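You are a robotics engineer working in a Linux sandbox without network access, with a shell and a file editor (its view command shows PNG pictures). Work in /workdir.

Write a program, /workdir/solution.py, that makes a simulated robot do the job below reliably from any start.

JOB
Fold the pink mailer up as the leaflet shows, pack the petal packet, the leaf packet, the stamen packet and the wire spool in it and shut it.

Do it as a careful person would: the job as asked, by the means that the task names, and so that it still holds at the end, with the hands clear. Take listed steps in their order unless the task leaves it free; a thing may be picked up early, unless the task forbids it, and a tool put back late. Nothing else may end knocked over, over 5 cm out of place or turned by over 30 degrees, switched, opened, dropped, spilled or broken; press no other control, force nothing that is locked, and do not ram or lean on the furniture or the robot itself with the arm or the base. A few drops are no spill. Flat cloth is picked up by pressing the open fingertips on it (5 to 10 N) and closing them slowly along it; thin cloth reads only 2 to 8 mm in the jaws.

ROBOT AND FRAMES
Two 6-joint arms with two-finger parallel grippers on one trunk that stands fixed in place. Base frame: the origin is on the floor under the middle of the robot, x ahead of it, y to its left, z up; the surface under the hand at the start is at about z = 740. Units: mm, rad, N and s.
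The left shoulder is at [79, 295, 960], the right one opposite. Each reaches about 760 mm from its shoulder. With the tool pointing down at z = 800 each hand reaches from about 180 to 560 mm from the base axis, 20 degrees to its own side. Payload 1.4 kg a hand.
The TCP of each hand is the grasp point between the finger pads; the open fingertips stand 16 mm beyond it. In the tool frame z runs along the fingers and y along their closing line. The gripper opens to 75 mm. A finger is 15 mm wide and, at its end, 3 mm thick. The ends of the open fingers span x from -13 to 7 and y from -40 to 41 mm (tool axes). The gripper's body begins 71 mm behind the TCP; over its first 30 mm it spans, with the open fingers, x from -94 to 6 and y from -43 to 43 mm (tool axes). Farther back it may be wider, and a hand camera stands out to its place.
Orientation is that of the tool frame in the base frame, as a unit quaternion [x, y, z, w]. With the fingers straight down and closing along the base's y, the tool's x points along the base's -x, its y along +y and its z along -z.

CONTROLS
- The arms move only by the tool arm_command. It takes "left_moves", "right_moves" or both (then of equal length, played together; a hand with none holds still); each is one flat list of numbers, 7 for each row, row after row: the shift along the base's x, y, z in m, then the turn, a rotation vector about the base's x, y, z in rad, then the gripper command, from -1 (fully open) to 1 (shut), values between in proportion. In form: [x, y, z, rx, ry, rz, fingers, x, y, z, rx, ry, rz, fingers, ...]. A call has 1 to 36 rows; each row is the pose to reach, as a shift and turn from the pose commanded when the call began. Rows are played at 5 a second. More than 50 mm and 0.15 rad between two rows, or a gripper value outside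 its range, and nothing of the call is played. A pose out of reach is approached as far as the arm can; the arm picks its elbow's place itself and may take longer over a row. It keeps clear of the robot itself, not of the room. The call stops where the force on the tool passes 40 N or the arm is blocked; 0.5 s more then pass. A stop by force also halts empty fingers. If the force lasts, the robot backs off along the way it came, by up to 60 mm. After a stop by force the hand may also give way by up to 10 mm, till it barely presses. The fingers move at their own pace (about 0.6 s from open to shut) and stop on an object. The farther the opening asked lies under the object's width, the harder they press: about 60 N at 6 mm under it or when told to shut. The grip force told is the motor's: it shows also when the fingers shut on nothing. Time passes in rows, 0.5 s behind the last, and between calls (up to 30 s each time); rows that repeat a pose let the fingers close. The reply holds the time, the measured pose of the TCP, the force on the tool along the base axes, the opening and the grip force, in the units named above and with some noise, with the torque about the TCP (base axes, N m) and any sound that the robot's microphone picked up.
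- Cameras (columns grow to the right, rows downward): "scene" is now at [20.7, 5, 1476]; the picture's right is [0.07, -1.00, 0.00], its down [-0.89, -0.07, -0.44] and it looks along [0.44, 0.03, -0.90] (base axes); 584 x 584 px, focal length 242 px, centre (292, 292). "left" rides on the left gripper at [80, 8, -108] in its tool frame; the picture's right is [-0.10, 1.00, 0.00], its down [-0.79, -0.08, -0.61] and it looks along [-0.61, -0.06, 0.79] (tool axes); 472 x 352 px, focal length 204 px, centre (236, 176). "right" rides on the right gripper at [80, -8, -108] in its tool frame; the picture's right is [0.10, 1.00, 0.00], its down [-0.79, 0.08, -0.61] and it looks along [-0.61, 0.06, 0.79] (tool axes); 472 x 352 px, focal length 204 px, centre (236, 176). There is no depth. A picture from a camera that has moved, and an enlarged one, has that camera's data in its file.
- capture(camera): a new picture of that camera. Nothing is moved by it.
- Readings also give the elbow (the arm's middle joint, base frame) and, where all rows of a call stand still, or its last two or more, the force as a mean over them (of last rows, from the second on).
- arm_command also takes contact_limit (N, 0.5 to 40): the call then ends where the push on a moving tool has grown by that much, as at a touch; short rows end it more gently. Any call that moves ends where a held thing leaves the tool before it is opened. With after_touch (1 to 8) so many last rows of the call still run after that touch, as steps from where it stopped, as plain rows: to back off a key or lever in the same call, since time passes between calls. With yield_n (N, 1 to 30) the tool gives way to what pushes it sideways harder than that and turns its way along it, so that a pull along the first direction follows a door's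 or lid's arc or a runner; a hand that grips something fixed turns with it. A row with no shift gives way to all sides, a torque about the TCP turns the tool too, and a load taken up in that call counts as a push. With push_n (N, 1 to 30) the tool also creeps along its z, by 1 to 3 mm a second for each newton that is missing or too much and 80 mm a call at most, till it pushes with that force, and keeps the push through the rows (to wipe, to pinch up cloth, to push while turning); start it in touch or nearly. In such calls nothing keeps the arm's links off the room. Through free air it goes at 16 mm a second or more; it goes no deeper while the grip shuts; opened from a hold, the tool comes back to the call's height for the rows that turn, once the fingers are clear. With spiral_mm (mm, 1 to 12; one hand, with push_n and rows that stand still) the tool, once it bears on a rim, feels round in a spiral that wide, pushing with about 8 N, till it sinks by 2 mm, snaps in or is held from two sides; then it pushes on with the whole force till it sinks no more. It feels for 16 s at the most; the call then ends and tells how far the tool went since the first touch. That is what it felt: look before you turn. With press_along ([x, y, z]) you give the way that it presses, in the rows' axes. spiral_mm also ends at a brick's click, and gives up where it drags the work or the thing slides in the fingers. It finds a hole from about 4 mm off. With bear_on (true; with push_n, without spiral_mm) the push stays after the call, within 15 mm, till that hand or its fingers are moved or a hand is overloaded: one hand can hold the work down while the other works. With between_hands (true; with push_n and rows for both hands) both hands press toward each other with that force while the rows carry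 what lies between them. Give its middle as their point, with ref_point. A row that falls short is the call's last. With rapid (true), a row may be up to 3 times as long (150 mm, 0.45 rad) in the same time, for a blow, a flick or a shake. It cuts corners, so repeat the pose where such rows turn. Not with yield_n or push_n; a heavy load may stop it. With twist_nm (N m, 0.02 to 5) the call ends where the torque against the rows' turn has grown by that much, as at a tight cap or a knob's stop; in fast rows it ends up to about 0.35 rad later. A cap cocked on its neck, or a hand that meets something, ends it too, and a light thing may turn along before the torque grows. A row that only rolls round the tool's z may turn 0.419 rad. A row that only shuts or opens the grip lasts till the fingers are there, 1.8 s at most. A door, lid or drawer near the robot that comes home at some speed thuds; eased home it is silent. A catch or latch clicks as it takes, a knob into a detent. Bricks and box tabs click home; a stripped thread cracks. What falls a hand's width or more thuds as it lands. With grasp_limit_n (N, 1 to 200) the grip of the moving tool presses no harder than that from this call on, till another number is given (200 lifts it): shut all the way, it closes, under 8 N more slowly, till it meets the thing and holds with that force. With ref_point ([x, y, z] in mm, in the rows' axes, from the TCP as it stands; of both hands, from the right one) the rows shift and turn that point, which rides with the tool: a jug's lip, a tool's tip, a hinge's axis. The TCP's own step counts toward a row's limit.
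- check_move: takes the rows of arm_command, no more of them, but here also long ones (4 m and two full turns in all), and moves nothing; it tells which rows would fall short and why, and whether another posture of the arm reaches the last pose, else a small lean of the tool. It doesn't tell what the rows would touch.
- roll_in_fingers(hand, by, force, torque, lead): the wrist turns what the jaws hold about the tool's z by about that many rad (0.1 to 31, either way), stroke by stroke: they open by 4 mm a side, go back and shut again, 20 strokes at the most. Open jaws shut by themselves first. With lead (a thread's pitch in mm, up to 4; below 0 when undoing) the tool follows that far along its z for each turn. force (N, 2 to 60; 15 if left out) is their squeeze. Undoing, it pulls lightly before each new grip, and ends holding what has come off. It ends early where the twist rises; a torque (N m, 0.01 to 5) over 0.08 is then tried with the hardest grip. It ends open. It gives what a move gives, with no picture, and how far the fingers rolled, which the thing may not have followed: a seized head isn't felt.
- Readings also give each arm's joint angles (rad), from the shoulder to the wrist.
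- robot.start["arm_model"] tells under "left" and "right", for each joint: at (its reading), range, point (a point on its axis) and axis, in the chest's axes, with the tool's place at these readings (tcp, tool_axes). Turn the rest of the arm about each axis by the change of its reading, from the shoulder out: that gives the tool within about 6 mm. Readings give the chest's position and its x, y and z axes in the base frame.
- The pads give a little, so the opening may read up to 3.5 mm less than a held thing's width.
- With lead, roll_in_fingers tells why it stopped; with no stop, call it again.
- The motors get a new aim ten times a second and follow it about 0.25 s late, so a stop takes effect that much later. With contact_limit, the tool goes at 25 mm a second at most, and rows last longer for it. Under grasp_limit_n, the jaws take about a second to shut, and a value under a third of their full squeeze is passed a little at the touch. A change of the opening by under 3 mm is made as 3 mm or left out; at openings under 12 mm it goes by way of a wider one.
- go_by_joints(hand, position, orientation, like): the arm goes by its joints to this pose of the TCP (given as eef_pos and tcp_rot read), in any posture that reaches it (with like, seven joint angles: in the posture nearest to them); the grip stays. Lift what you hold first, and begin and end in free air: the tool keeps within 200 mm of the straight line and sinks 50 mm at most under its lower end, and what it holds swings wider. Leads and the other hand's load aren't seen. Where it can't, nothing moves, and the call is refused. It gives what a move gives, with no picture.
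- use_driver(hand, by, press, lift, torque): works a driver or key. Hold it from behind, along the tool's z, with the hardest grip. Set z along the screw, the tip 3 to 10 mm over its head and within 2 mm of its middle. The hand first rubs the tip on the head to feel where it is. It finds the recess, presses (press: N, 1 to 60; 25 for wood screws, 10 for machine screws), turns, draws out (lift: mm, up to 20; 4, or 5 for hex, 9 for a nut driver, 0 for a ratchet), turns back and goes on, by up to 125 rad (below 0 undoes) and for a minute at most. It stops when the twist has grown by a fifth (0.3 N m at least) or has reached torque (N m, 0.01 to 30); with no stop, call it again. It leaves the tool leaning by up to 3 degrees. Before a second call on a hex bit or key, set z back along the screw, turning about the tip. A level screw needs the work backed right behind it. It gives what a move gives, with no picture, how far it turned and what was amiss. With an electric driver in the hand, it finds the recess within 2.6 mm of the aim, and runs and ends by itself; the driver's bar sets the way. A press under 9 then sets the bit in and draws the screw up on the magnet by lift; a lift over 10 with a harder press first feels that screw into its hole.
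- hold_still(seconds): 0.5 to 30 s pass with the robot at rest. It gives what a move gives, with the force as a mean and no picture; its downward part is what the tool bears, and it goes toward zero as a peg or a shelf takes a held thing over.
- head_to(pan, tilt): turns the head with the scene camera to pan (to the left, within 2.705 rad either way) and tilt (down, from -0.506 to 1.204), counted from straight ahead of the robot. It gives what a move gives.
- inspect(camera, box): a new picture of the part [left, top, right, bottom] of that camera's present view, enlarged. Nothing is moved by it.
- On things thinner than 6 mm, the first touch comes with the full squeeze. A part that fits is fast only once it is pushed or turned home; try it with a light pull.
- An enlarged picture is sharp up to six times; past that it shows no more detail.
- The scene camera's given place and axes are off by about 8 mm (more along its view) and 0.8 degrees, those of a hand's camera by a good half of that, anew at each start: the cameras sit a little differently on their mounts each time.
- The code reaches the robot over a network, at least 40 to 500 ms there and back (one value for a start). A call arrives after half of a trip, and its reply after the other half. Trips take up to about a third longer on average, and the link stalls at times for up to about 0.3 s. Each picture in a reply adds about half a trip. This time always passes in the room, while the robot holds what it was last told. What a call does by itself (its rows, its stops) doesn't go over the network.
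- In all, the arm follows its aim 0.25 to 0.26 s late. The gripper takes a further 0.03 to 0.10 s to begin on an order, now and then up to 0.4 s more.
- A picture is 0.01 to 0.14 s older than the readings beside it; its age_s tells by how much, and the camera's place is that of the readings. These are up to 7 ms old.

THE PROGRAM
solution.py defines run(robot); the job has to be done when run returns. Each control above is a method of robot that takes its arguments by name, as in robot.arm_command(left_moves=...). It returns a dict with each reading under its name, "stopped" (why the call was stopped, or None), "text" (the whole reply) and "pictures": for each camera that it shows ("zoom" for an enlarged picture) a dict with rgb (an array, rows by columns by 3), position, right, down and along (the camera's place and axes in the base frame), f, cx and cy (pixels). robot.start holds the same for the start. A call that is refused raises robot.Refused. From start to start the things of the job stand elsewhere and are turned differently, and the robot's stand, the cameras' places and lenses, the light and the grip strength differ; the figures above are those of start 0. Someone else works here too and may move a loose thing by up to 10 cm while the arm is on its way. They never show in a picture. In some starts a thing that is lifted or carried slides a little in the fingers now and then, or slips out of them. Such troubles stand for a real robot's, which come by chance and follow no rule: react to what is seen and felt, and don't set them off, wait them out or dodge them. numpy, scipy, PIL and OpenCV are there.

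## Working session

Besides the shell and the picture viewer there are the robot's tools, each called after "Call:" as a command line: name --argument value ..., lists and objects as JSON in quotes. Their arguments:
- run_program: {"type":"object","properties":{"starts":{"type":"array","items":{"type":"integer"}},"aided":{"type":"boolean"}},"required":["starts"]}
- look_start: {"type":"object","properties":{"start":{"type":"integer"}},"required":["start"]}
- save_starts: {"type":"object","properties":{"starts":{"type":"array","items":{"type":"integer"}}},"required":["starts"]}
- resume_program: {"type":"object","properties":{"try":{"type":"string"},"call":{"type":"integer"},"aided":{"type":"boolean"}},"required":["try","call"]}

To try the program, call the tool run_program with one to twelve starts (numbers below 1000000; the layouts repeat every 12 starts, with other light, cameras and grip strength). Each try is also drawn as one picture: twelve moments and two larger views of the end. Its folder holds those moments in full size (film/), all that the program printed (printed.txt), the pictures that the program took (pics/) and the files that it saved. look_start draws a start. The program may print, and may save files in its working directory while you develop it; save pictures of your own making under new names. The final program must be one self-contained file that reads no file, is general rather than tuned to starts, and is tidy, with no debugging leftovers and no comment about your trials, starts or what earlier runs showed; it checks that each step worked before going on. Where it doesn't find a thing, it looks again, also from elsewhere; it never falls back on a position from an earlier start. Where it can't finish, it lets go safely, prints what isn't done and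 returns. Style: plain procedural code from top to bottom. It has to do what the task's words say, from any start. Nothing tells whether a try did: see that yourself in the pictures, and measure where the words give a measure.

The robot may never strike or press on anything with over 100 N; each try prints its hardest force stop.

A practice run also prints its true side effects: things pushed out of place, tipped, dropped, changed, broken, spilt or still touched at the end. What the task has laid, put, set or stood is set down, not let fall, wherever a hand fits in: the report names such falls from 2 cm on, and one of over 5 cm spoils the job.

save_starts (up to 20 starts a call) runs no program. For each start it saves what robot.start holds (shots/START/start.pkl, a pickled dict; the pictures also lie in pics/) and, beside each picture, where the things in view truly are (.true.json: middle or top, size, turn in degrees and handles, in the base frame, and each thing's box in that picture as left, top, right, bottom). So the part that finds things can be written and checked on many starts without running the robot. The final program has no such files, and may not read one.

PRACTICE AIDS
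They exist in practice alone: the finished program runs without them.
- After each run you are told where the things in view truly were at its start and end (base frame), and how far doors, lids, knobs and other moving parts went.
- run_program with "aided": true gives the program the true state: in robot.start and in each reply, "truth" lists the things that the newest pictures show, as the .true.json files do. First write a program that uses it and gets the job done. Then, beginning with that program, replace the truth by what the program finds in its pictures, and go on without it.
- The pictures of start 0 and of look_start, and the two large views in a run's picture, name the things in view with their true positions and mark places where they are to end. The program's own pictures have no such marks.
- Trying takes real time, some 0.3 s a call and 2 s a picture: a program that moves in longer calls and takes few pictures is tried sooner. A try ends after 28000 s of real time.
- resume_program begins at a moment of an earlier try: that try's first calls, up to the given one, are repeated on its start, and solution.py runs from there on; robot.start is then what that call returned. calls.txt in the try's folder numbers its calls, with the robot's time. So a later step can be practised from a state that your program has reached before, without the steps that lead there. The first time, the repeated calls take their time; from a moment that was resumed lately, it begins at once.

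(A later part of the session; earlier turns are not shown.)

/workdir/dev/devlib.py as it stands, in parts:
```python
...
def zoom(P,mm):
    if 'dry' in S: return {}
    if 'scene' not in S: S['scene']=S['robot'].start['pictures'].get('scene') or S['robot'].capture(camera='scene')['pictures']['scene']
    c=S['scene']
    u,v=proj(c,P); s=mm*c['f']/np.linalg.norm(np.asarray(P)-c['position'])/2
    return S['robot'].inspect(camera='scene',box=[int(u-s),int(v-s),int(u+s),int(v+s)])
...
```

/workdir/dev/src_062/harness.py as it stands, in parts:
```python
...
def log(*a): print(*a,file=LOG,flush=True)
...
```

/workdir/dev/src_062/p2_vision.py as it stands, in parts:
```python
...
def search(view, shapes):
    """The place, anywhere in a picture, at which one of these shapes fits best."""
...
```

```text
truly, at the start (base frame, mm): pink mailer middle [376.0, -20.0, 741.0], turned -168.0 degrees; petal packet middle [261.0, 221.0, 749.0], turned -69.0 degrees; pink mailer inside top [377.0, -23.0, 743.0], turned -168.0 degrees; leaf packet middle [398.0, 224.0, 748.0], turned 54.0 degrees; stamen packet middle [590.0, -398.0, 748.0], turned -154.0 degrees; wire spool middle [343.0, -364.0, 748.0], turned -127.0 degrees; pink mailer right lid wing middle [305.0, -214.0, 741.0], turned to 0.0 degrees (shut 90.0, open 0.0); pink mailer lid middle [413.0, -190.0, 741.0], turned to -0.0 degrees (shut 90.0, open 0.0); pink mailer right back ear middle [277.0, -130.0, 741.0], turned to 0.0 degrees (shut 90.0, open 0.0); pink mailer tuck flap middle [431.0, -271.0, 741.0], turned to -0.0 degrees (shut 90.0, open 0.0); pink mailer right front ear middle [240.0, 40.0, 741.0], turned to -0.0 degrees (shut 90.0, open 0.0); pink mailer back wall middle [395.0, -106.0, 741.0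], turned to -0.0 degrees (shut 90.0, open 0.0); pink mailer front wall middle [357.0, 66.0, 741.0], turned to 0.0 degrees (shut 90.0, open 0.0); pink mailer right outer wall middle [249.0, -47.0, 741.0], turned to -0.0 degrees (shut 90.0, open 0.0); pink mailer right wall top middle [215.0, -55.0, 741.0], turned to -0.0 degrees (shut 90.0, open 0.0); pink mailer left lid wing middle [521.0, -167.0, 741.0], turned to 0.0 degrees (shut 90.0, open 0.0)
truly, at the end (base frame, mm): pink mailer middle [509.0, -5.0, 741.0], turned -90.0 degrees; petal packet middle [524.0, 53.0, 752.0], turned -8.0 degrees; pink mailer inside top [513.0, -5.0, 743.0], turned -90.0 degrees; leaf packet middle [520.0, -1.0, 751.0], turned -2.0 degrees; stamen packet middle [538.0, -48.0, 751.0], turned 180.0 degrees; wire spool middle [487.0, -50.0, 751.0], turned -96.0 degrees; pink mailer left lid wing middle [510.0, 83.0, 828.0], turned to 87.9 degrees (shut 90.0, open 0.0); pink mailer left wall top middle [510.0, 90.0, 805.0], turned to 83.1 degrees (shut 90.0, open 0.0); pink mailer right lid wing middle [509.0, -93.0, 828.0], turned to 87.9 degrees (shut 90.0, open 0.0); pink mailer right wall top middle [508.0, -100.0, 805.0], turned to 80.5 degrees (shut 90.0, open 0.0); pink mailer left outer wall middle [510.0, 94.0, 773.0], turned to 89.6 degrees (shut 90.0, open 0.0); pink mailer right outer wall middle [508.0, -103.0, 773.0], turned to 89.6 degrees (shut 90.0, open 0.0); pink mailer left inner wall middle [510.0, 86.0, 774.0], turned to 96.2 degrees (shut 90.0, open 0.0); pink mailer right inner wall middle [508.0, -96.0, 775.0], turned to 98.7 degrees (shut 90.0, open 0.0); pink mailer tuck flap middle [462.0, -5.0, 875.0], turned to 64.3 degrees (shut 90.0, open 0.0); pink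 mailer front wall middle [452.0, -5.0, 773.0], turned to 89.5 degrees (shut 90.0, open 0.0)
truly, parts that move: pink mailer right lid wing turns from 90 (shut) to 0 (open) degrees: 0 at the start, -25.3 to 92.1 on the way, 87.9 at the end; pink mailer lid turns from 90 (shut) to 0 (open) degrees: -0 at the start, -13.2 to 63.6 on the way, 42.7 at the end; pink mailer right back ear turns from 90 (shut) to 0 (open) degrees: 0 at the start, -42.6 to 152.1 on the way, 89.5 at the end; pink mailer tuck flap turns from 90 (shut) to 0 (open) degrees: -0 at the start, -0.6 to 114.9 on the way, 64.3 at the end; pink mailer right front ear turns from 90 (shut) to 0 (open) degrees: -0 at the start, -8 to 151.8 on the way, 89.5 at the end; pink mailer back wall turns from 90 (shut) to 0 (open) degrees: -0 at the start, -0 to 151.9 on the way, 90.9 at the end; pink mailer front wall turns from 90 (shut) to 0 (open) degrees: 0 at the start, 0 to 138.8 on the way, 89.5 at the end; pink mailer right outer wall turns from 90 (shut) to 0 (open) degrees: -0 at the start, -0.1 to 90.4 on the way, 89.6 at the end
Not done: the mailer is not shut.
```

```bash
cd /workdir; for s in 29 31 33 34 35; do echo "== $s"; sed -n '/STEP fold_wings/,$p' runs/062_start$s/log.txt | grep -E 'STEP|LOOK' | sed -E 's/F=90 K=90//; s/(L|R)(O|S|I|fe|be)=[0-9]+ //g; s/ pe.*//' | cut -c1-130 | paste -sd' ' | sed 's/LOOK/\nLOOK/g' | head -12; done
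```

```text
== 29
STEP fold_wings 
LOOK #486 t=1117  lid=43 tuck=70 LW=88 RW=88 x=535 y=-4 b=-3 u0.000 | ERR  STEP tuck_in 
LOOK #494 t=1147  lid=43 tuck=66 LW=88 RW=88 x=535 y=-8 b=-2 u0.000 | ERR  STEP tuck_in 
LOOK #502 t=1177  lid=42 tuck=68 LW=88 RW=88 x=534 y=-14 b=-3 u0.000 | ERR  STEP tuck_in 
LOOK #510 t=1207  lid=42 tuck=68 LW=88 RW=88 x=534 y=-20 b=-2 u0.000 | ERR  STEP draw_box 
LOOK #517 t=1235  lid=42 tuck=67 LW=88 RW=88 x=530 y=-4 b=-2 u0.000 | ERR  STEP tuck_in 
LOOK #525 t=1264  lid=42 tuck=68 LW=88 RW=88 x=530 y=-10 b=-2 u0.000 | ERR  STEP tuck_in 
LOOK #533 t=1294  lid=42 tuck=68 LW=88 RW=88 x=529 y=-16 b=-2 u0.000 | ERR  STEP tuck_in 
LOOK #541 t=1323  lid=42 tuck=68 LW=88 RW=88 x=528 y=-22 b=-2 u0.000 | ERR  STEP draw_box 
LOOK #548 t=1351  lid=41 tuck=68 LW=88 RW=88 x=526 y=-5 b=-2 u0.000 | ERR  STEP tuck_in 
LOOK #556 t=1380  lid=42 tuck=68 LW=88 RW=88 x=526 y=-12 b=-2 u0.000 | ERR 
== 31
STEP fold_wings 
LOOK #504 t=1399  lid=44 tuck=58 LW=90 RW=89 x=535 y=6 b=2 u0.000 | ERR  STEP tuck_in 
LOOK #517 t=1447  lid=43 tuck=60 LW=90 RW=89 x=500 y=-20 b=5 u0.000 | ERR LS-7 LI+7 STEP draw_box 
LOOK #524 t=1476  lid=43 tuck=60 LW=90 RW=89 x=504 y=-2 b=2 u0.000 | ERR LS-7 LI+7 STEP draw_box 
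LOOK #531 t=1505  lid=42 tuck=60 LW=90 RW=89 x=507 y=-1 b=3 u0.000 | ERR LS-7 LI+7 STEP draw_box 
LOOK #538 t=1534  lid=43 tuck=60 LW=90 RW=89 x=510 b=3 u0.000 | ERR LS-7 LI+7 STEP tuck_in 
LOOK #551 t=1585  lid=42 tuck=65 LW=90 RW=89 x=476 y=-29 b=4 u0.000 | ERR LS-7 LI+8 STEP draw_box 
LOOK #558 t=1614  lid=42 tuck=66 LW=90 RW=89 x=492 y=-4 b=4 u0.000 | ERR LS-7 LI+8 STEP draw_box 
LOOK #565 t=1644  lid=42 tuck=66 LW=90 RW=89 x=498 y=-2 b=4 u0.000 | ERR LS-7 LI+8 STEP draw_box 
LOOK #572 t=1673  lid=42 tuck=65 LW=90 RW=89 x=502 y=-2 b=4 u0.000 | ERR LS-7 LI+8 STEP draw_box 
LOOK #579 t=1703  lid=42 tuck=66 LW=90 RW=89 x=504 b=5 u0.000 | ERR LS-7 LI+8
== 33
STEP fold_wings 
LOOK #556 t=1601  lid=44 tuck=62 LW=88 RW=90 x=534 y=2 u0.000 | ERR tuck-4 STEP tuck_in 
LOOK #564 t=1632  lid=44 tuck=62 LW=88 RW=90 x=534 y=-1 b=-1 u0.000 | ERR tuck-5 STEP tuck_in 
LOOK #572 t=1664  lid=43 tuck=64 LW=88 RW=90 x=533 y=-4 b=-1 u0.000 | ERR  STEP tuck_in 
LOOK #580 t=1695  lid=42 tuck=64 LW=88 RW=90 x=532 y=-8 u0.000 | ERR  STEP tuck_in 
LOOK #590 t=1734  lid=38 tuck=68 LW=88 RW=90 x=536 y=-12 b=-1 u0.000 | ERR  STEP tuck_in 
LOOK #598 t=1766  lid=42 tuck=66 LW=88 RW=90 x=536 y=-14 b=-1 u0.000 | ERR  STEP tuck_in 
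LOOK #608 t=1805  lid=38 tuck=70 LW=88 RW=90 x=536 y=-17 u0.000 | ERR  STEP draw_box 
LOOK #615 t=1834  lid=38 tuck=68 LW=88 RW=90 x=532 y=-6 b=-2 u0.000 | ERR  STEP tuck_in 
LOOK #623 t=1867  lid=40 tuck=68 LW=88 RW=90 x=532 y=-8 b=-2 u0.000 | ERR 
== 34
STEP fold_wings 
LOOK #586 t=1399  lid=44 tuck=61 LW=89 RW=88 x=538 y=3 u0.000 | ERR  STEP tuck_in 
LOOK #599 t=1445  lid=45 tuck=64 LW=89 RW=88 x=504 y=-19 b=4 u0.000 | ERR  STEP draw_box 
LOOK #606 t=1472  lid=44 tuck=65 LW=89 RW=88 x=508 b=4 u0.000 | ERR  STEP draw_box 
LOOK #613 t=1499  lid=44 tuck=65 LW=89 RW=88 x=508 y=2 b=4 u0.000 | ERR  STEP draw_box 
LOOK #620 t=1526  lid=44 tuck=65 LW=89 RW=88 x=509 y=4 b=4 u0.000 | ERR  STEP draw_box 
LOOK #627 t=1553  lid=44 tuck=66 LW=89 RW=88 x=510 y=4 b=4 u0.000 | ERR  STEP tuck_in 
LOOK #640 t=1600  lid=45 tuck=66 LW=89 RW=88 x=480 y=-22 b=7 u0.000 | ERR  STEP draw_box 
LOOK #647 t=1628  lid=44 tuck=68 LW=89 RW=88 x=484 y=-2 b=5 u0.000 | ERR  STEP draw_box 
LOOK #654 t=1655  lid=44 tuck=68 LW=89 RW=88 x=485 y=1 b=5 u0.000 | ERR  STEP draw_box 
LOOK #661 t=1682  lid=44 tuck=68 LW=89 RW=88 x=486 y=2 b=4 u0.000 | ERR 
== 35
STEP fold_wings 
LOOK #442 t=1045  lid=50 tuck=60 LW=88 RW=88 x=533 b=3 u0.000 | ERR y-2 STEP tuck_in 
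LOOK #455 t=1089  lid=46 tuck=62 LW=88 RW=88 x=504 y=-24 b=6 u0.000 | ERR  STEP draw_box 
LOOK #462 t=1115  lid=46 tuck=61 LW=88 RW=88 x=498 u0.000 | ERR  STEP draw_box 
LOOK #469 t=1141  lid=46 tuck=62 LW=88 RW=88 x=498 y=1 u0.000 | ERR  STEP draw_box 
LOOK #476 t=1167  lid=46 tuck=62 LW=88 RW=88 x=498 y=1 u0.000 | ERR  STEP draw_box 
LOOK #483 t=1193  lid=45 tuck=63 LW=88 RW=88 x=498 b=1 u0.000 | ERR  STEP draw_box 
LOOK #490 t=1219  lid=45 tuck=62 LW=88 RW=88 x=498 y=1 b=1 u0.000 | ERR  STEP draw_box 
LOOK #497 t=1245  lid=44 tuck=62 LW=88 RW=88 x=498 u0.000 | ERR  STEP draw_box 
LOOK #504 t=1271  lid=44 tuck=61 LW=88 RW=88 x=498 u0.000 | ERR 
```

```bash
cd /workdir; for s in 24 26 27 28 29 30 31 32 33 34 35; do echo "== $s"; sed -n '/STEP tuck_in/,/LOOK/p' runs/062_start$s/log.txt | grep -v STEP | awk '/LOOK/{exit}{print}' | head -4 | cut -c1-150; done
```

```text
== 24
  #455 tuck_in:13 l(-87,7,77) e(2,8,17) g12.3 f20 r(-20,-49,153) e(0,-1,0) g36.4 f2 | y=-6
  #456 tuck_in:25 r(-18,-63,196) e(2,-1,-9) g36.4 f2 | lid=43
  #457 tuck_in:26 l(-135,-0,80) e(-1,1,-5) g13.7 f3 | 
  #460 side_view:3 l(-213,-63,205) e(0,-1,0) g74.5 f7 | 
== 26
  #456 tuck_in:13 l(-90,2,60) e(-1,3,1) g15.1 f17 r(-19,-46,160) e(1,-1,0) g36.4 f2 | y=-4
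  #457 tuck_in:17 r(-19,-24,124) e(1,1,2) g36.4 f8 | tuck=113
  #458 tuck_in:18 r(-20,-29,98) e(-0,8,13) g33.8 f6 | lid=59 tuck=119 LS=83
  #459 tuck_in:21 r(-16,-52,57) e(-1,-1,0) g60.5 f5 | lid=81 tuck=98 LI=96
== 27
  #551 tuck_in:13 l(-87,3,60) e(2,4,0) g14.8 f18 r(-18,-44,156) e(2,0,-3) g36.4 f2 | x=544 y=-5
  #552 tuck_in:17 r(-18,-24,122) e(2,0,-0) g36.6 f8 | lid=45 tuck=113
  #553 tuck_in:18 r(-19,-32,94) e(1,6,9) g33.1 f7 | lid=62 tuck=116
  #554 tuck_in:21 r(-16,-53,56) e(-1,-2,-1) g59.8 f4 | lid=82 tuck=96
== 28
  #486 tuck_in:13 l(-89,1,62) e(0,2,2) g15.8 f17 r(-21,-46,159) e(-1,-1,-1) g36.4 f2 | y=-1
  #487 tuck_in:17 r(-19,-24,125) e(1,1,3) g36.4 f9 | LS=82 tuck=110
  #488 tuck_in:18 r(-20,-31,95) e(0,7,11) g33.8 f6 | lid=61 tuck=115
  #489 tuck_in:21 r(-16,-51,57) e(-1,1,0) g60.5 f4 | LI=97 lid=80 tuck=98
== 29
  #487 tuck_in:13 l(-90,13,79) e(-1,14,19) g13.3 f20 r(-18,-44,156) e(2,-2,-0) g36.3 f2 | y=-8
  #488 tuck_in:25 r(-24,-61,206) e(-4,2,1) g36.3 f2 | 
  #489 tuck_in:26 l(-133,-2,81) e(1,-1,-4) g14.4 f3 | 
  #492 side_view:3 l(-212,-66,204) e(0,-2,-1) g74.9 f5 | 
== 30
  #491 tuck_in:13 l(-90,0,63) e(-1,1,3) g15.2 f16 r(-20,-48,151) e(0,-1,0) g36.5 f2 | y=-2
  #492 tuck_in:17 r(-20,-19,133) e(0,5,11) g36.5 f10 | LS=83 LI=97 lid=38 tuck=106
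  #493 tuck_in:18 r(-22,-17,130) e(-2,20,46) g33.8 f12 | LS=84 LI=95 lid=43 tuck=110
  #494 tuck_in:25 r(-23,-61,207) e(-3,1,2) g36.8 f4 | K=89 lid=40 tuck=67
== 31
  #505 tuck_in:13 l(-90,2,63) e(-1,3,3) g15.5 f17 r(-19,-44,161) e(1,-1,-2) g36.3 f2 | LS=83 LI=96 y=1
  #506 tuck_in:17 r(-19,-26,120) e(1,-1,-2) g36.6 f8 | K=89 lid=46 LS=86 LI=93 tuck=112
  #507 tuck_in:18 r(-20,-32,95) e(0,6,11) g33.2 f7 | lid=62 LS=88 tuck=115
  #508 tuck_in:21 r(-25,-38,89) e(-10,14,32) g59.8 f11 | K=91 lid=64 tuck=105
== 32
  #458 tuck_in:13 l(-88,2,64) e(1,3,4) g15.6 f18 r(-18,-55,139) e(2,-2,-4) g36.5 f2 | y=-5
  #459 tuck_in:17 r(-19,-18,138) e(1,7,16) g36.5 f10 | tuck=108 lid=37 K=87
  #460 tuck_in:18 r(-19,-15,134) e(1,22,49) g33.8 f14 | tuck=112 lid=40
  #461 tuck_in:25 r(-20,-64,196) e(0,-1,-9) g36.9 f2 | tuck=65 K=89
== 33
  #557 tuck_in:13 l(-90,10,76) e(-0,11,16) g12.9 f21 r(-20,-43,160) e(-0,1,-0) g36.4 f3 | y=-0
  #558 tuck_in:25 r(-17,-64,193) e(3,-2,-12) g36.4 f3 | 
  #559 tuck_in:26 l(-134,-1,82) e(0,0,-3) g14.3 f2 | 
  #562 side_view:3 l(-215,-58,205) e(-1,-0,0) g75.1 f6 | 
== 34
  #587 tuck_in:13 l(-89,2,63) e(-0,3,3) g15.6 f18 r(-19,-46,158) e(1,-2,-2) g36.5 f2 | y=-2
  #588 tuck_in:17 r(-21,-23,125) e(-1,1,3) g36.5 f8 | tuck=116
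  #589 tuck_in:18 r(-21,-30,97) e(-1,8,12) g33.1 f6 | lid=61 tuck=120
  #590 tuck_in:21 r(-21,-37,91) e(-6,14,34) g59.5 f11 | LS=82 lid=65 tuck=104
== 35
  #443 tuck_in:13 l(-89,2,64) e(0,3,4) g15.4 f18 r(-19,-52,148) e(1,-1,-2) g36.3 f2 | y=-4
  #444 tuck_in:17 r(-19,-26,119) e(1,-1,-3) g36.5 f8 | lid=46 tuck=112 K=89
  #445 tuck_in:18 r(-20,-32,94) e(0,5,9) g33.0 f7 | lid=62 tuck=115 LS=83
  #446 tuck_in:21 r(-22,-38,87) e(-7,13,30) g59.6 f11 | lid=64 tuck=105 K=91 LI=97
```

```bash
cd /workdir; for s in 24 26 30 32 31 34 35; do echo "== $s"; sed -n '/STEP fold_wings/,$p' runs/062_start$s/log.txt | grep -E 'tuck_in|press_home|LOOK|press_lid' | grep -v STEP | sed -E 's/F=90 K=90//; s/(L|R)(O|S|I|fe|be|W)=[0-9]+ //g; s/ pe.*//; s/u0.000//' | cut -c1-140 | head -16; done
```

```text
== 24
LOOK #454 t=1120  lid=47 tuck=62 x=534 y=-2 b=-1  | ERR x-2
  #455 tuck_in:13 l(-87,7,77) e(2,8,17) g12.3 f20 r(-20,-49,153) e(0,-1,0) g36.4 f2 | y=-6
  #456 tuck_in:25 r(-18,-63,196) e(2,-1,-9) g36.4 f2 | lid=43
  #457 tuck_in:26 l(-135,-0,80) e(-1,1,-5) g13.7 f3 | 
LOOK #462 t=1150  lid=45 tuck=64 x=536 y=-6 b=-2  | ERR 
  #463 tuck_in:13 l(-88,1,64) e(1,2,4) g15.7 f19 r(-19,-47,155) e(1,-3,-2) g36.4 f2 | y=-13
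  #464 tuck_in:17 r(-20,-20,123) e(0,2,2) g36.4 f8 | tuck=120
  #465 tuck_in:18 r(-20,-26,98) e(-0,8,13) g32.8 f7 | lid=58 tuck=124
  #466 tuck_in:21 r(-18,-52,58) e(-3,-1,1) g60.2 f5 | lid=79 tuck=98
  #467 tuck_in:22 l(-134,-0,80) e(0,0,-5) g14.3 f3 | 
  #468 press_home:1 r(-17,-55,42) e(-2,-2,0) g60.5 f9 | lid=91 tuck=88 x=536
  #470 press_home:3 r(13,-73,125) e(-2,-0,-1) g60.2 f5 | 
LOOK #475 t=1196  lid=90 tuck=93 x=534 y=-15 b=-1  | ERR LS-6 LI+6 tuck+5 x-2
== 26
LOOK #455 t=1280  lid=45 tuck=58 x=538 b=4  | ERR 
  #456 tuck_in:13 l(-90,2,60) e(-1,3,1) g15.1 f17 r(-19,-46,160) e(1,-1,0) g36.4 f2 | y=-4
  #457 tuck_in:17 r(-19,-24,124) e(1,1,2) g36.4 f8 | tuck=113
  #458 tuck_in:18 r(-20,-29,98) e(-0,8,13) g33.8 f6 | lid=59 tuck=119 LS=83
  #459 tuck_in:21 r(-16,-52,57) e(-1,-1,0) g60.5 f5 | lid=81 tuck=98 LI=96
  #460 tuck_in:22 l(-136,1,79) e(-2,1,-6) g14.0 f3 | 
  #461 press_home:1 r(-14,-54,43) e(1,-1,1) g60.5 f10 | lid=91 tuck=88
  #463 press_home:3 r(14,-73,126) e(-1,-0,-0) g60.1 f5 | 
LOOK #468 t=1331  lid=90 tuck=85 x=538 y=-7 b=4  | ERR y-3
== 30
LOOK #490 t=1197  lid=47 tuck=66 x=540 y=2 b=2  | ERR 
  #491 tuck_in:13 l(-90,0,63) e(-1,1,3) g15.2 f16 r(-20,-48,151) e(0,-1,0) g36.5 f2 | y=-2
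  #492 tuck_in:17 r(-20,-19,133) e(0,5,11) g36.5 f10 | lid=38 tuck=106
  #493 tuck_in:18 r(-22,-17,130) e(-2,20,46) g33.8 f12 | lid=43 tuck=110
  #494 tuck_in:25 r(-23,-61,207) e(-3,1,2) g36.8 f4 | K=89 lid=40 tuck=67
  #495 tuck_in:26 l(-134,-1,80) e(-0,-0,-5) g14.0 f3 | 
LOOK #500 t=1233  lid=40 tuck=65 x=542 b=4  | ERR LS-5 LI+5
  #501 tuck_in:13 l(-90,1,63) e(-1,2,3) g15.8 f18 r(-18,-37,164) e(2,0,-1) g36.8 f1 | y=-5
  #502 tuck_in:17 r(-19,-16,127) e(1,5,7) g36.8 f7 | tuck=118
  #503 tuck_in:18 r(-20,-24,101) e(0,10,16) g33.0 f6 | lid=55 tuck=123
  #504 tuck_in:21 r(-16,-51,60) e(-1,1,3) g60.8 f5 | lid=77 tuck=100
  #505 tuck_in:22 l(-133,-2,81) e(2,-1,-4) g14.5 f2 | 
  #506 press_home:1 r(-14,-54,40) e(1,-1,-1) g61.0 f8 | lid=91 tuck=88
  #508 press_home:3 r(15,-72,125) e(0,1,-2) g60.5 f4 | 
LOOK #513 t=1278  lid=92 tuck=84 x=540 y=-5 b=3  | ERR LS-6 LI+6 tuck-4
== 32
LOOK #457 t=1223  lid=52 tuck=62 x=532 y=2 b=1  | ERR x-2
  #458 tuck_in:13 l(-88,2,64) e(1,3,4) g15.6 f18 r(-18,-55,139) e(2,-2,-4) g36.5 f2 | y=-5
  #459 tuck_in:17 r(-19,-18,138) e(1,7,16) g36.5 f10 | tuck=108 lid=37 K=87
  #460 tuck_in:18 r(-19,-15,134) e(1,22,49) g33.8 f14 | tuck=112 lid=40
  #461 tuck_in:25 r(-20,-64,196) e(0,-1,-9) g36.9 f2 | tuck=65 K=89
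  #462 tuck_in:26 l(-134,-1,82) e(-0,-0,-3) g14.2 f2 | y=-3
LOOK #467 t=1260  lid=38 tuck=68 x=532 y=-4 b=2 u0.002 | ERR x-2
  #468 tuck_in:13 l(-89,1,63) e(0,2,4) g15.4 f19 r(-18,-36,164) e(2,-1,-3) g36.9 f2 | y=-9
  #469 tuck_in:17 r(-19,-17,127) e(1,4,6) g37.0 f9 | tuck=121 LS=84
  #470 tuck_in:18 r(-19,-26,98) e(1,8,13) g33.4 f6 | tuck=123 lid=59
  #471 tuck_in:21 r(-17,-54,57) e(-2,-2,0) g59.9 f5 | tuck=98 lid=80 LI=96
  #472 tuck_in:22 l(-135,-1,81) e(-1,-0,-4) g14.1 f3 | 
  #473 press_home:1 r(-15,-56,42) e(0,-2,1) g60.0 f9 | tuck=88 lid=91
  #475 press_home:3 r(15,-73,125) e(-0,-0,-1) g59.7 f4 | 
LOOK #480 t=1306  lid=91 tuck=85 x=531 y=-10 b=2  | ERR 
== 31
LOOK #504 t=1399  lid=44 tuck=58 x=535 y=6 b=2  | ERR 
  #505 tuck_in:13 l(-90,2,63) e(-1,3,3) g15.5 f17 r(-19,-44,161) e(1,-1,-2) g36.3 f2 | y=1
  #506 tuck_in:17 r(-19,-26,120) e(1,-1,-2) g36.6 f8 | K=89 lid=46 tuck=112
  #507 tuck_in:18 r(-20,-32,95) e(0,6,11) g33.2 f7 | lid=62 tuck=115
  #508 tuck_in:21 r(-25,-38,89) e(-10,14,32) g59.8 f11 | K=91 lid=64 tuck=105
  #509 tuck_in:22 l(-134,-1,79) e(1,-0,-5) g14.3 f3 | 
  #510 press_home:1 r(-29,-33,88) e(-14,20,46) g59.8 f18 | lid=56 tuck=97
  #512 press_home:3 r(14,-73,125) e(-1,-0,-2) g59.8 f5 | lid=45 tuck=63 x=501 y=-20 b=5
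LOOK #517 t=1447  lid=43 tuck=60 x=500 y=-20 b=5  | ERR LS-7 LI+7
LOOK #524 t=1476  lid=43 tuck=60 x=504 y=-2 b=2  | ERR LS-7 LI+7
LOOK #531 t=1505  lid=42 tuck=60 x=507 y=-1 b=3  | ERR LS-7 LI+7
LOOK #538 t=1534  lid=43 tuck=60 x=510 b=3  | ERR LS-7 LI+7
  #539 tuck_in:13 l(-89,1,63) e(0,2,3) g14.9 f18 r(-19,-43,160) e(1,-2,-2) g36.3 f2 | y=-6
  #540 tuck_in:17 r(-17,-23,117) e(3,-2,-4) g36.6 f8 | K=89 lid=46 tuck=118
  #541 tuck_in:18 r(-19,-29,92) e(1,5,8) g33.2 f7 | lid=62 tuck=122
  #542 tuck_in:21 r(-20,-39,87) e(-5,13,30) g59.8 f11 | K=91 lid=60 tuck=106
== 34
LOOK #586 t=1399  lid=44 tuck=61 x=538 y=3  | ERR 
  #587 tuck_in:13 l(-89,2,63) e(-0,3,3) g15.6 f18 r(-19,-46,158) e(1,-2,-2) g36.5 f2 | y=-2
  #588 tuck_in:17 r(-21,-23,125) e(-1,1,3) g36.5 f8 | tuck=116
  #589 tuck_in:18 r(-21,-30,97) e(-1,8,12) g33.1 f6 | lid=61 tuck=120
  #590 tuck_in:21 r(-21,-37,91) e(-6,14,34) g59.5 f11 | lid=65 tuck=104
  #591 tuck_in:22 l(-133,-3,82) e(1,-2,-3) g14.4 f3 | 
  #592 press_home:1 r(-24,-31,91) e(-9,22,49) g59.5 f19 | lid=55 tuck=100
  #594 press_home:3 r(14,-73,125) e(-1,0,-2) g60.0 f5 | lid=44 tuck=68 x=505 y=-20 b=4
LOOK #599 t=1445  lid=45 tuck=64 x=504 y=-19 b=4  | ERR 
LOOK #606 t=1472  lid=44 tuck=65 x=508 b=4  | ERR 
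LOOK #613 t=1499  lid=44 tuck=65 x=508 y=2 b=4  | ERR 
LOOK #620 t=1526  lid=44 tuck=65 x=509 y=4 b=4  | ERR 
LOOK #627 t=1553  lid=44 tuck=66 x=510 y=4 b=4  | ERR 
  #628 tuck_in:13 l(-90,-0,62) e(-0,1,2) g15.1 f18 r(-18,-44,156) e(2,-0,-1) g36.0 f2 | y=-1
  #629 tuck_in:17 r(-20,-21,121) e(0,0,0) g36.2 f9 | lid=44 tuck=121
  #630 tuck_in:18 r(-20,-26,95) e(-0,8,11) g33.1 f6 | lid=61 tuck=125
== 35
LOOK #442 t=1045  lid=50 tuck=60 x=533 b=3  | ERR y-2
  #443 tuck_in:13 l(-89,2,64) e(0,3,4) g15.4 f18 r(-19,-52,148) e(1,-1,-2) g36.3 f2 | y=-4
  #444 tuck_in:17 r(-19,-26,119) e(1,-1,-3) g36.5 f8 | lid=46 tuck=112 K=89
  #445 tuck_in:18 r(-20,-32,94) e(0,5,9) g33.0 f7 | lid=62 tuck=115 LS=83
  #446 tuck_in:21 r(-22,-38,87) e(-7,13,30) g59.6 f11 | lid=64 tuck=105 K=91 LI=97
  #447 tuck_in:22 l(-133,1,79) e(1,1,-6) g14.3 f2 | 
  #448 press_home:1 r(-25,-33,87) e(-10,20,45) g59.6 f18 | lid=55 tuck=96
  #450 press_home:3 r(15,-72,125) e(-0,1,-1) g59.8 f5 | lid=45 tuck=64 x=505 y=-23 b=7
LOOK #455 t=1089  lid=46 tuck=62 x=504 y=-24 b=6  | ERR 
LOOK #462 t=1115  lid=46 tuck=61 x=498  | ERR 
LOOK #469 t=1141  lid=46 tuck=62 x=498 y=1  | ERR 
LOOK #476 t=1167  lid=46 tuck=62 x=498 y=1  | ERR 
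LOOK #483 t=1193  lid=45 tuck=63 x=498 b=1  | ERR 
LOOK #490 t=1219  lid=45 tuck=62 x=498 y=1 b=1  | ERR 
LOOK #497 t=1245  lid=44 tuck=62 x=498  | ERR 
LOOK #504 t=1271  lid=44 tuck=61 x=498  | ERR 
```

```bash
cd /workdir; for s in 29 33; do echo "== $s"; sed -n '/STEP fold_wings/,$p' runs/062_start$s/log.txt | grep -E 'tuck_in:1|draw_box' | grep -v STEP | cut -c1-140 | head -16; done; echo; for s in 31 35; do grep -E 'draw_box:' runs/062_start$s/log.txt | head -6 | cut -c1-140; done; ls runs/062_start31/ runs/062_start31/pics | tail -22
```

```text
== 29
  #487 tuck_in:13 l(-90,13,79) e(-1,14,19) g13.3 f20 r(-18,-44,156) e(2,-2,-0) g36.3 f2 | y=-8
  #495 tuck_in:13 l(-90,13,79) e(-1,13,19) g12.9 f20 r(-15,-44,155) e(5,-2,-4) g36.3 f2 | y=-13
  #503 tuck_in:13 l(-88,12,79) e(1,13,19) g12.9 f20 r(-19,-41,156) e(1,-0,-2) g36.3 f2 | y=-20
  #511 draw_box:2 l(-97,3,59) e(-2,3,-0) g14.0 f6 r(95,-2,59) e(0,-1,-1) g14.8 f6 | x=536
  #512 draw_box:4 l(-141,-1,79) e(-1,-0,-6) g14.0 f3 r(142,1,82) e(2,2,-3) g14.4 f2 | x=530 y=-4
  #518 tuck_in:13 l(-90,15,78) e(-1,15,18) g12.5 f19 r(-19,-41,160) e(1,-0,-0) g36.3 f2 | y=-9
  #526 tuck_in:13 l(-89,13,78) e(0,14,18) g12.5 f20 r(-17,-41,157) e(3,0,-1) g36.3 f2 | y=-15
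  #534 tuck_in:13 l(-88,13,78) e(1,14,19) g12.5 f19 r(-19,-42,158) e(1,-1,-0) g36.3 f2 | y=-21
  #542 draw_box:2 l(-98,-1,59) e(-3,0,-1) g14.4 f7 r(96,-2,59) e(0,-2,-1) g14.8 f7 | 
  #543 draw_box:4 l(-141,-0,81) e(-0,1,-4) g14.4 f2 r(141,-1,81) e(1,-0,-4) g14.4 f3 | x=527 y=-5
  #549 tuck_in:13 l(-89,13,79) e(0,14,19) g12.9 f20 r(-20,-39,159) e(-0,-0,-2) g36.3 f3 | y=-11
== 33
  #557 tuck_in:13 l(-90,10,76) e(-0,11,16) g12.9 f21 r(-20,-43,160) e(-0,1,-0) g36.4 f3 | y=-0
  #565 tuck_in:13 l(-89,9,76) e(-0,10,17) g12.9 f19 r(-19,-43,159) e(1,-0,-2) g36.4 f2 | y=-3
  #573 tuck_in:13 l(-89,8,76) e(-0,9,16) g12.2 f20 r(-19,-43,160) e(1,-1,-1) g36.4 f2 | y=-6
  #581 tuck_in:13 l(-91,0,63) e(-2,1,3) g15.3 f19 r(-19,-41,160) e(1,-0,-1) g36.4 f2 | y=-10
  #582 tuck_in:17 r(-20,-7,141) e(-0,11,21) g36.4 f11 | RW=86 lid=35 tuck=114
  #583 tuck_in:18 r(-22,-6,139) e(-2,24,54) g34.0 f13 | lid=37 tuck=117
  #591 tuck_in:13 l(-90,11,77) e(-1,12,17) g12.6 f20 r(-20,-35,165) e(-0,0,-1) g37.1 f2 | y=-12
  #599 tuck_in:13 l(-92,2,63) e(-3,3,4) g15.0 f18 r(-19,-39,160) e(1,1,-2) g37.1 f2 | y=-16
  #600 tuck_in:17 r(-21,-7,142) e(-1,11,22) g37.1 f11 | RW=85 lid=32 tuck=116
  #601 tuck_in:18 r(-23,-4,142) e(-3,26,57) g33.3 f14 | tuck=121
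  #609 draw_box:2 l(-97,-1,58) e(-2,-1,-1) g14.3 f6 r(95,-1,61) e(0,-0,1) g15.0 f8 | y=-14
  #610 draw_box:4 l(-139,-1,81) e(1,-0,-4) g13.9 f3 r(141,0,81) e(1,1,-4) g14.3 f3 | x=532 y=-5
  #616 tuck_in:13 l(-90,9,76) e(-1,10,17) g12.2 f21 r(-19,-34,167) e(1,-0,-1) g36.4 f2 | y=-7

  #518 draw_box:2 l(-98,1,59) e(-3,2,-1) g14.6 f7 r(98,-1,57) e(3,0,-3) g14.9 f7 | y=-17
  #519 draw_box:4 l(-139,-1,82) e(2,0,-3) g14.3 f2 r(139,-1,80) e(-1,0,-5) g14.3 f2 | x=504 y=-2 b=2
  #525 draw_box:2 l(-95,-0,60) e(-0,1,0) g13.9 f6 r(96,-1,59) e(1,-0,-1) g14.9 f6 | 
  #526 draw_box:4 l(-139,-1,81) e(1,0,-3) g13.6 f3 r(139,-1,80) e(-1,-0,-5) g14.3 f2 | x=507
  #532 draw_box:2 l(-96,-0,60) e(-1,0,-0) g14.6 f7 r(96,-2,59) e(1,-1,-1) g14.6 f6 | 
  #533 draw_box:4 l(-139,-1,81) e(1,-0,-3) g14.3 f2 r(141,-0,80) e(1,0,-5) g14.3 f2 | x=509
  #456 draw_box:2 l(-98,2,59) e(-3,3,-1) g14.7 f8 r(100,-2,56) e(4,-1,-3) g14.5 f7 | y=-20
  #457 draw_box:4 l(-139,-1,78) e(1,-0,-6) g14.5 f3 r(140,-1,80) e(0,-0,-5) g14.3 f3 | x=498 y=2 b=-0
  #463 draw_box:2 l(-97,-0,60) e(-1,0,0) g14.5 f7 r(97,-1,59) e(1,-0,-0) g14.7 f7 | 
  #464 draw_box:4 l(-139,-1,79) e(1,0,-6) g14.1 f2 r(140,-2,80) e(-0,-1,-5) g14.3 f2 | 
  #470 draw_box:2 l(-97,-0,60) e(-2,0,-0) g14.5 f6 r(96,-0,60) e(1,0,-0) g14.7 f6 | 
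  #471 draw_box:4 l(-140,-0,81) e(-0,1,-4) g14.3 f2 r(140,-1,81) e(0,-0,-4) g14.3 f2 | 
597_left.json
597_left.png
609_zoom.json
609_zoom.png
611_left.json
611_left.png
616_zoom.json
616_zoom.png
618_left.json
618_left.png
623_zoom.json
623_zoom.png
625_left.json
625_left.png
631_zoom.json
631_zoom.png
633_left.json
633_left.png
638_zoom.json
638_zoom.png
640_left.json
640_left.png
```

```bash
cd /workdir
grep -h -B3 -A2 'held thing' runs/062_start2[678]/log.txt runs/062_start29/log.txt | grep -v SETBACK | cut -c1-130 | head -40; cat runs/062_start25/log.txt | head; ls runs/062_start25/pics | head -8
```

```text
  #292 fold_side:23 r(209,-20,51) e(0,-2,-2) g50.4 f2 l(-36,-57,28) e(5,2,3) g2.2 f18 | 
  #293 fold_side:27 r(74,-14,59) e(3,2,-1) g53.3 f3 | RO=88 RS=94 RI=11 Rfe=89
  #294 fold_side:28 r(86,-8,24) e(-4,-0,2) g26.6 f5 | RS=98 RI=64
  NOTE 295 ['stopped in row 3 (right hand): the held thing left the tool; the commanded pose is now the measured one']
  #295 fold_side:31 r(94,-8,22) e(-1,-0,-1) g18.4 f2 | RS=78 RI=101 y=-0
  #298 let_go:9 l(-39,-59,26) e(0,0,0) g27.0 f1 | 
  #299 let_go:10 l(-80,-63,98) e(-0,-1,-0) g27.0 f3 | 
--
  #320 fold_side:23 r(210,-16,50) e(-1,-2,-3) g52.9 f3 l(-36,-57,30) e(3,2,4) g2.2 f18 | 
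  #321 fold_side:27 r(74,-12,59) e(1,1,-1) g53.0 f5 | RS=91 RI=13 RO=89 Rfe=89 Rbe=89
  #322 fold_side:28 r(87,-9,24) e(-3,-1,1) g26.3 f5 | RS=93 RI=70
  NOTE 323 ['stopped in row 3 (right hand): the held thing left the tool; the commanded pose is now the measured one']
  #323 fold_side:31 r(92,-8,23) e(-3,0,0) g18.4 f1 | RS=70 RI=109 x=412
  #326 let_go:9 l(-39,-59,27) e(0,0,1) g27.2 f1 | 
  #327 let_go:10 l(-79,-61,99) e(0,1,-0) g27.2 f2 | 
--
  #266 fold_side:23 r(208,-19,50) e(-0,-3,-3) g52.7 f3 l(-37,-58,28) e(3,2,2) g2.2 f17 | 
  #267 fold_side:27 r(73,-13,65) e(3,2,5) g52.7 f8 | Rfe=89 RO=87 RS=85 RI=12 Rbe=89
  #268 fold_side:28 r(87,-9,26) e(-3,-1,3) g26.3 f5 | RO=89 RS=96 RI=66
  NOTE 269 ['stopped in row 3 (right hand): the held thing left the tool; the commanded pose is now the measured one']
  #269 fold_side:31 r(90,-9,25) e(-5,-1,2) g16.7 f2 | RS=79 RI=91
  #272 let_go:9 l(-39,-59,26) e(0,1,0) g27.2 f1 | 
  #273 let_go:10 l(-79,-61,98) e(0,1,1) g27.2 f3 | 
--
  #355 fold_side:23 l(-212,-12,51) e(-1,-3,-1) g51.7 f3 r(38,-57,30) e(-1,2,4) g2.2 f21 | 
  #356 fold_side:27 l(-77,-9,60) e(-3,1,-0) g51.7 f4 | Lfe=89 LS=93 LI=11 LO=86 Lbe=89
  #357 fold_side:28 l(-87,-6,25) e(3,2,2) g25.9 f5 | LS=99 LI=60 LO=90
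  NOTE 358 ['stopped in row 3 (left hand): the held thing left the tool; the commanded pose is now the measured one']
  #358 fold_side:31 l(-91,-5,26) e(4,3,3) g17.8 f0 | LS=75 LI=93 x=408
  #361 let_go:9 l(-90,-6,26) e(1,-0,-0) g42.8 f1 | LS=73 LI=79 LO=88
  #362 let_go:10 l(-90,-37,105) e(1,2,3) g42.8 f2 | Lfe=86 LS=52 LI=53
--
  #408 take_thing:15 l(-475,-8,4) e(1,-2,-2) g64.4 f2 | 
  #409 take_thing:16 l(-474,-8,3) e(1,-2,-3) g35.1 f2 | 
  #410 take_thing:19 l(-477,-3,34) e(-1,2,0) g35.1 f3 | 
  NOTE 411 ['stopped in row 34 (left hand): the held thing left the tool; the commanded pose is now the measured one']
  #411 set_down:2 l(13,-2,21) e(10,-2,10) g19.5 f1 | 
  #414 let_go:9 l(13,-1,21) e(0,1,1) g25.0 f2 | 
  #415 let_go:10 l(11,-39,92) e(-2,-3,-4) g25.0 f3 | 
STEP calibrate
SETBACK the flat mailer was not found
  #8 let_go:12 l(-489,378,189) e(-1,-0,0) g75.0 f1 | x=392 y=17 b=-83
  #10 let_go:12 r(69,-387,189) e(0,1,0) g75.0 f1 | 
STEP calibrate
SETBACK the flat mailer was not found
  #19 let_go:12 l(-485,368,191) e(0,0,0) g75.0 f1 | 
  #21 let_go:12 r(75,-387,191) e(0,0,0) g75.0 f1 | 
STEP calibrate
SETBACK the flat mailer was not found
000_left.json
000_left.png
000_right.json
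000_right.png
000_scene.json
000_scene.png
002_zoom.json
002_zoom.png
```

```bash
cd /workdir; cat > dev/w.py <<'EOF'
import re,sys,glob
# w.py RUN: one line per fold_side / press_side
for f in sorted(glob.glob('/workdir/runs/%s_start*/log.txt'%sys.argv[1])):
    st={}; cur=None
    for l in open(f):
        if l.startswith('STEP'):
            if cur: print(cur+' => O%d S%d I%d'%tuple(st.get(s+k,0) for k in 'OSI'),end='\n')
            w=l.split(); cur=None
            if w[1] in('fold_side','press_side'):
                s=w[2][0].upper(); cur='%s %s%s'%(f.split('start')[1][:-8],w[1][0],s)
        elif l.startswith('  #'):
            for k,v in re.findall(r'(\w+)=(-?\d+)',l.split('|')[1]): st[k]=int(v)
            m=re.search(r'pinch_side:(\d+) [lr]\((\S+)\) e\((\S+)\) g(\S+) f(\d+) ff(\S+)',l)
            if cur and m:
                n=int(m[1]); z=m[2].split(',')[2]
                if n==3: cur+=' |z%s g%s S%d'%(z,m[4],st.get(s+'S',0))
                if n==7: cur+=' g%s/%s'%(m[4],m[6])
                if n==10: cur+=' z'+z
        elif 'click' in l and cur: cur+=' C'*l.count('click')
        elif 'held thing' in l and 'NOTE' in l and cur: cur+=' LOST'
    if cur: print(cur)
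EOF
python3 dev/w.py 062 | cut -c1-190
```

```text
24 fR |z25 g8.7 S71 g8.7/29 z28 z29 z30 |z22 g8.7 S73 g9.0/21 z31 z32 z32 |z21 g8.7 S74 g8.7/32 z24 z26 z27 => O90 S74 I105
24 pR C C => O90 S81 I98
24 fL |z28 g8.7 S76 g9.0/31 z31 z32 z33 |z20 g8.7 S77 g9.0/20 C C |z20 g8.7 S80 g9.0/21 => O90 S80 I100
26 fR LOST => O88 S78 I101
26 pR C C => O88 S78 I101
26 fL |z27 g8.6 S74 g9.0/22 z29 z29 z28 |z24 g8.6 S79 g9.0/21 z29 z29 z29 |z22 g8.6 S79 C C g9.0/20 => O89 S81 I98
27 fR LOST => O89 S70 I109
27 pR => O89 S70 I109
27 fR |z24 g8.6 S72 g9.0/19 z30 z31 z31 |z22 g8.8 S74 g9.1/18 z28 z29 z29 |z22 g8.8 S74 g9.1/19 z28 z29 z29 => O90 S76 I102
27 pR C C => O90 S80 I99
27 fL |z27 g8.6 S71 g10.6/6 z31 z30 z25 |z21 g8.6 S74 g8.8/32 z28 z29 z29 |z23 g8.8 S74 g8.9/27 z28 z29 z29 => O89 S77 I104
27 pL C C => O89 S80 I99
28 fR LOST => O50 S50 I52
28 fR |z22 g8.6 S70 g8.8/28 z25 z27 z28 |z21 g8.6 S72 g9.0/18 z25 z27 z27 |z21 g8.8 S74 g9.2/19 z25 z26 z26 => O90 S74 I105
28 pR C C => O90 S80 I99
28 fL LOST => O51 S52 I53
28 fL |z22 g8.5 S69 g9.2/10 z29 z30 C C z28 => O90 S80 I100
29 fR |z24 g8.6 S70 g8.6/29 z29 z30 z28 |z24 g8.6 S70 g9.0/26 z29 z29 z28 |z24 g8.6 S70 g9.0/10 z28 z29 z26 => O89 S80 I101
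29 pR C C => O89 S80 I101
29 fL |z24 g8.6 S76 g9.0/22 z31 z33 C C z34 => O90 S80 I100
30 fR |z23 g8.5 S70 g9.2/7 z27 z28 z22 |z22 g8.8 S77 g9.0/17 z26 z27 z28 |z21 g8.8 S79 g9.0/19 z26 z27 z28 => O89 S79 I101
30 pR C C => O89 S79 I101
30 fL |z27 g8.8 S74 g9.0/28 z30 z32 z31 |z20 g8.8 S78 g9.0/18 |z20 g8.8 S78 C C g9.0/19 => O90 S80 I99
31 fR LOST => O50 S51 I52
31 fR |z22 g8.4 S69 g9.3/8 z27 z27 z23 |z23 g8.7 S78 g9.0/19 z29 z29 z29 |z22 g8.7 S78 g9.0/19 z31 z31 z30 C C => O90 S78 I100
31 fL LOST => O50 S53 I47
31 fL LOST => O90 S78 I101
31 pL C C => O90 S81 I98
32 fR LOST => O50 S51 I54
32 fR |z21 g8.7 S72 g9.1/14 z26 z27 C C z27 => O90 S82 I99
32 fL LOST => O51 S53 I50
32 fL |z22 g8.6 S69 g8.9/25 z29 z30 z31 |z19 g8.7 S75 g9.1/17 z30 z31 z32 |z21 g8.7 S78 g9.1/20 z31 z32 z32 => O90 S79 I101
32 pL C C => O90 S79 I101
33 fR |z25 g8.8 S74 g8.8/30 z30 z31 z31 |z21 g8.8 S78 g9.2/19 z30 z31 C C z30 => O89 S80 I99
33 fL |z26 g8.5 S70 g8.8/26 z30 z31 z33 |z24 g8.5 S73 g8.8/22 z32 z34 z34 |z21 g8.8 S78 g8.8/21 z25 z26 z28 => O89 S78 I101
33 pL C C => O89 S78 I101
34 fR LOST => O51 S50 I54
34 fR LOST => O52 S50 I56
34 fR |z22 g8.6 S74 g8.9/33 z32 z32 z32 |z22 g8.6 S75 g8.9/32 z31 z32 z33 |z21 g8.6 S75 g9.1/21 z25 z26 z28 => O90 S77 I102
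34 pR C C => O90 S80 I99
34 fL LOST => O90 S70 I109
34 pL => O90 S70 I109
34 fL |z24 g8.6 S73 g8.9/33 z31 z31 z31 |z22 g8.9 S75 g9.1/20 z29 z29 z29 |z21 g8.6 S77 g8.9/31 z29 z30 z29 => O90 S77 I102
34 pL C C => O90 S80 I99
35 fR |z26 g8.6 S70 g8.8/28 z29 z29 z28 |z25 g8.6 S72 g9.0/21 z29 z30 z30 |z21 g8.8 S74 g9.0/20 z29 z30 z29 => O89 S76 I103
35 pR C C => O89 S80 I99
35 fL |z27 g8.8 S75 g8.8/30 z30 z31 z30 |z20 g8.8 S78 g9.0/20 z29 z30 C C z30 => O90 S80 I99
```

```bash
cd /workdir; cat dev/off.py; ls runs/062_start25/pics | head -14; python3 -c "
from PIL import Image
import glob
f=sorted(glob.glob('runs/062_start25/pics/*zoom.png'))[:2]
im=[Image.open(x) for x in f]; print([i.size for i in im])
W=Image.new('RGB',(1400,700))
for k,i in enumerate(im): i.thumbnail((700,700)); W.paste(i,(700*k,0))
W.save('v.png')"
```

```text
import pickle,sys,time,glob,json
for f in ('p1_core','p2_vision'): exec(open('/workdir/src/%s.py'%f).read())
np.set_printoptions(precision=1,suppress=True,linewidth=220)
def rec(run):
    d=pickle.load(open(glob.glob('/workdir/runs/%s/rec.pkl'%run)[0],'rb'))
    for r in d['rec']: r['pic']['rgb']=cv2.imdecode(r['pic']['rgb'],1)
    return d
def load(f):
    p=json.load(open(f+'.json')); p['rgb']=cv2.imread(f+'.png')[...,::-1].copy(); return p
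def true0(s): 
    t=json.load(open('/workdir/shots/%d/pics/000_scene.true.json'%s)); return {x['name']:x for x in (t if isinstance(t,list) else t.get('things',t))}
import base64,zlib
def looks(run):
    """yield (call, truth, mailer before, picture) for each mailer_view; sets world from the saved state"""
    d=pickle.load(open('/workdir/runs/%s/rec.pkl'%run,'rb')); files=sorted(glob.glob('/workdir/runs/%s/pics/*.json'%run),key=lambda f:int(f.split('/')[-1].split('_')[0]))
    metas=[(f,json.load(open(f))) for f in files]; out=[]; j=0
    for r in d['rec']:
        while not(abs(metas[j][1]['f']-r['pic']['f'])<.01 and abs(metas[j][1]['cx']-r['pic']['cx'])<.01 and np.allclose(metas[j][1]['position'],r['pic']['position'],atol=.2)): j+=1
        r['file']=metas[j][0][:-5]; j+=1
        if r['call'] in d['states']: r['state']=d['states'][r['call']]; out.append(r)
    return out
def enter(r):
    s=pickle.loads(zlib.decompress(base64.b85decode(r['state']))); world.update(s['world']); mailer.clear(); mailer.update(r['mailer'])
    for k in('pink','pale','table'): world['first view'][k]=np.float32(world['first view'][k])
    return mark_card(shifted(as_view(load(r['file'])),world['scene errors']))
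000_left.json
000_left.png
000_right.json
000_right.png
000_scene.json
000_scene.png
002_zoom.json
002_zoom.png
003_zoom.json
003_zoom.png
015_zoom.json
015_zoom.png
016_zoom.json
016_zoom.png
[(584, 584), (584, 584)]
```

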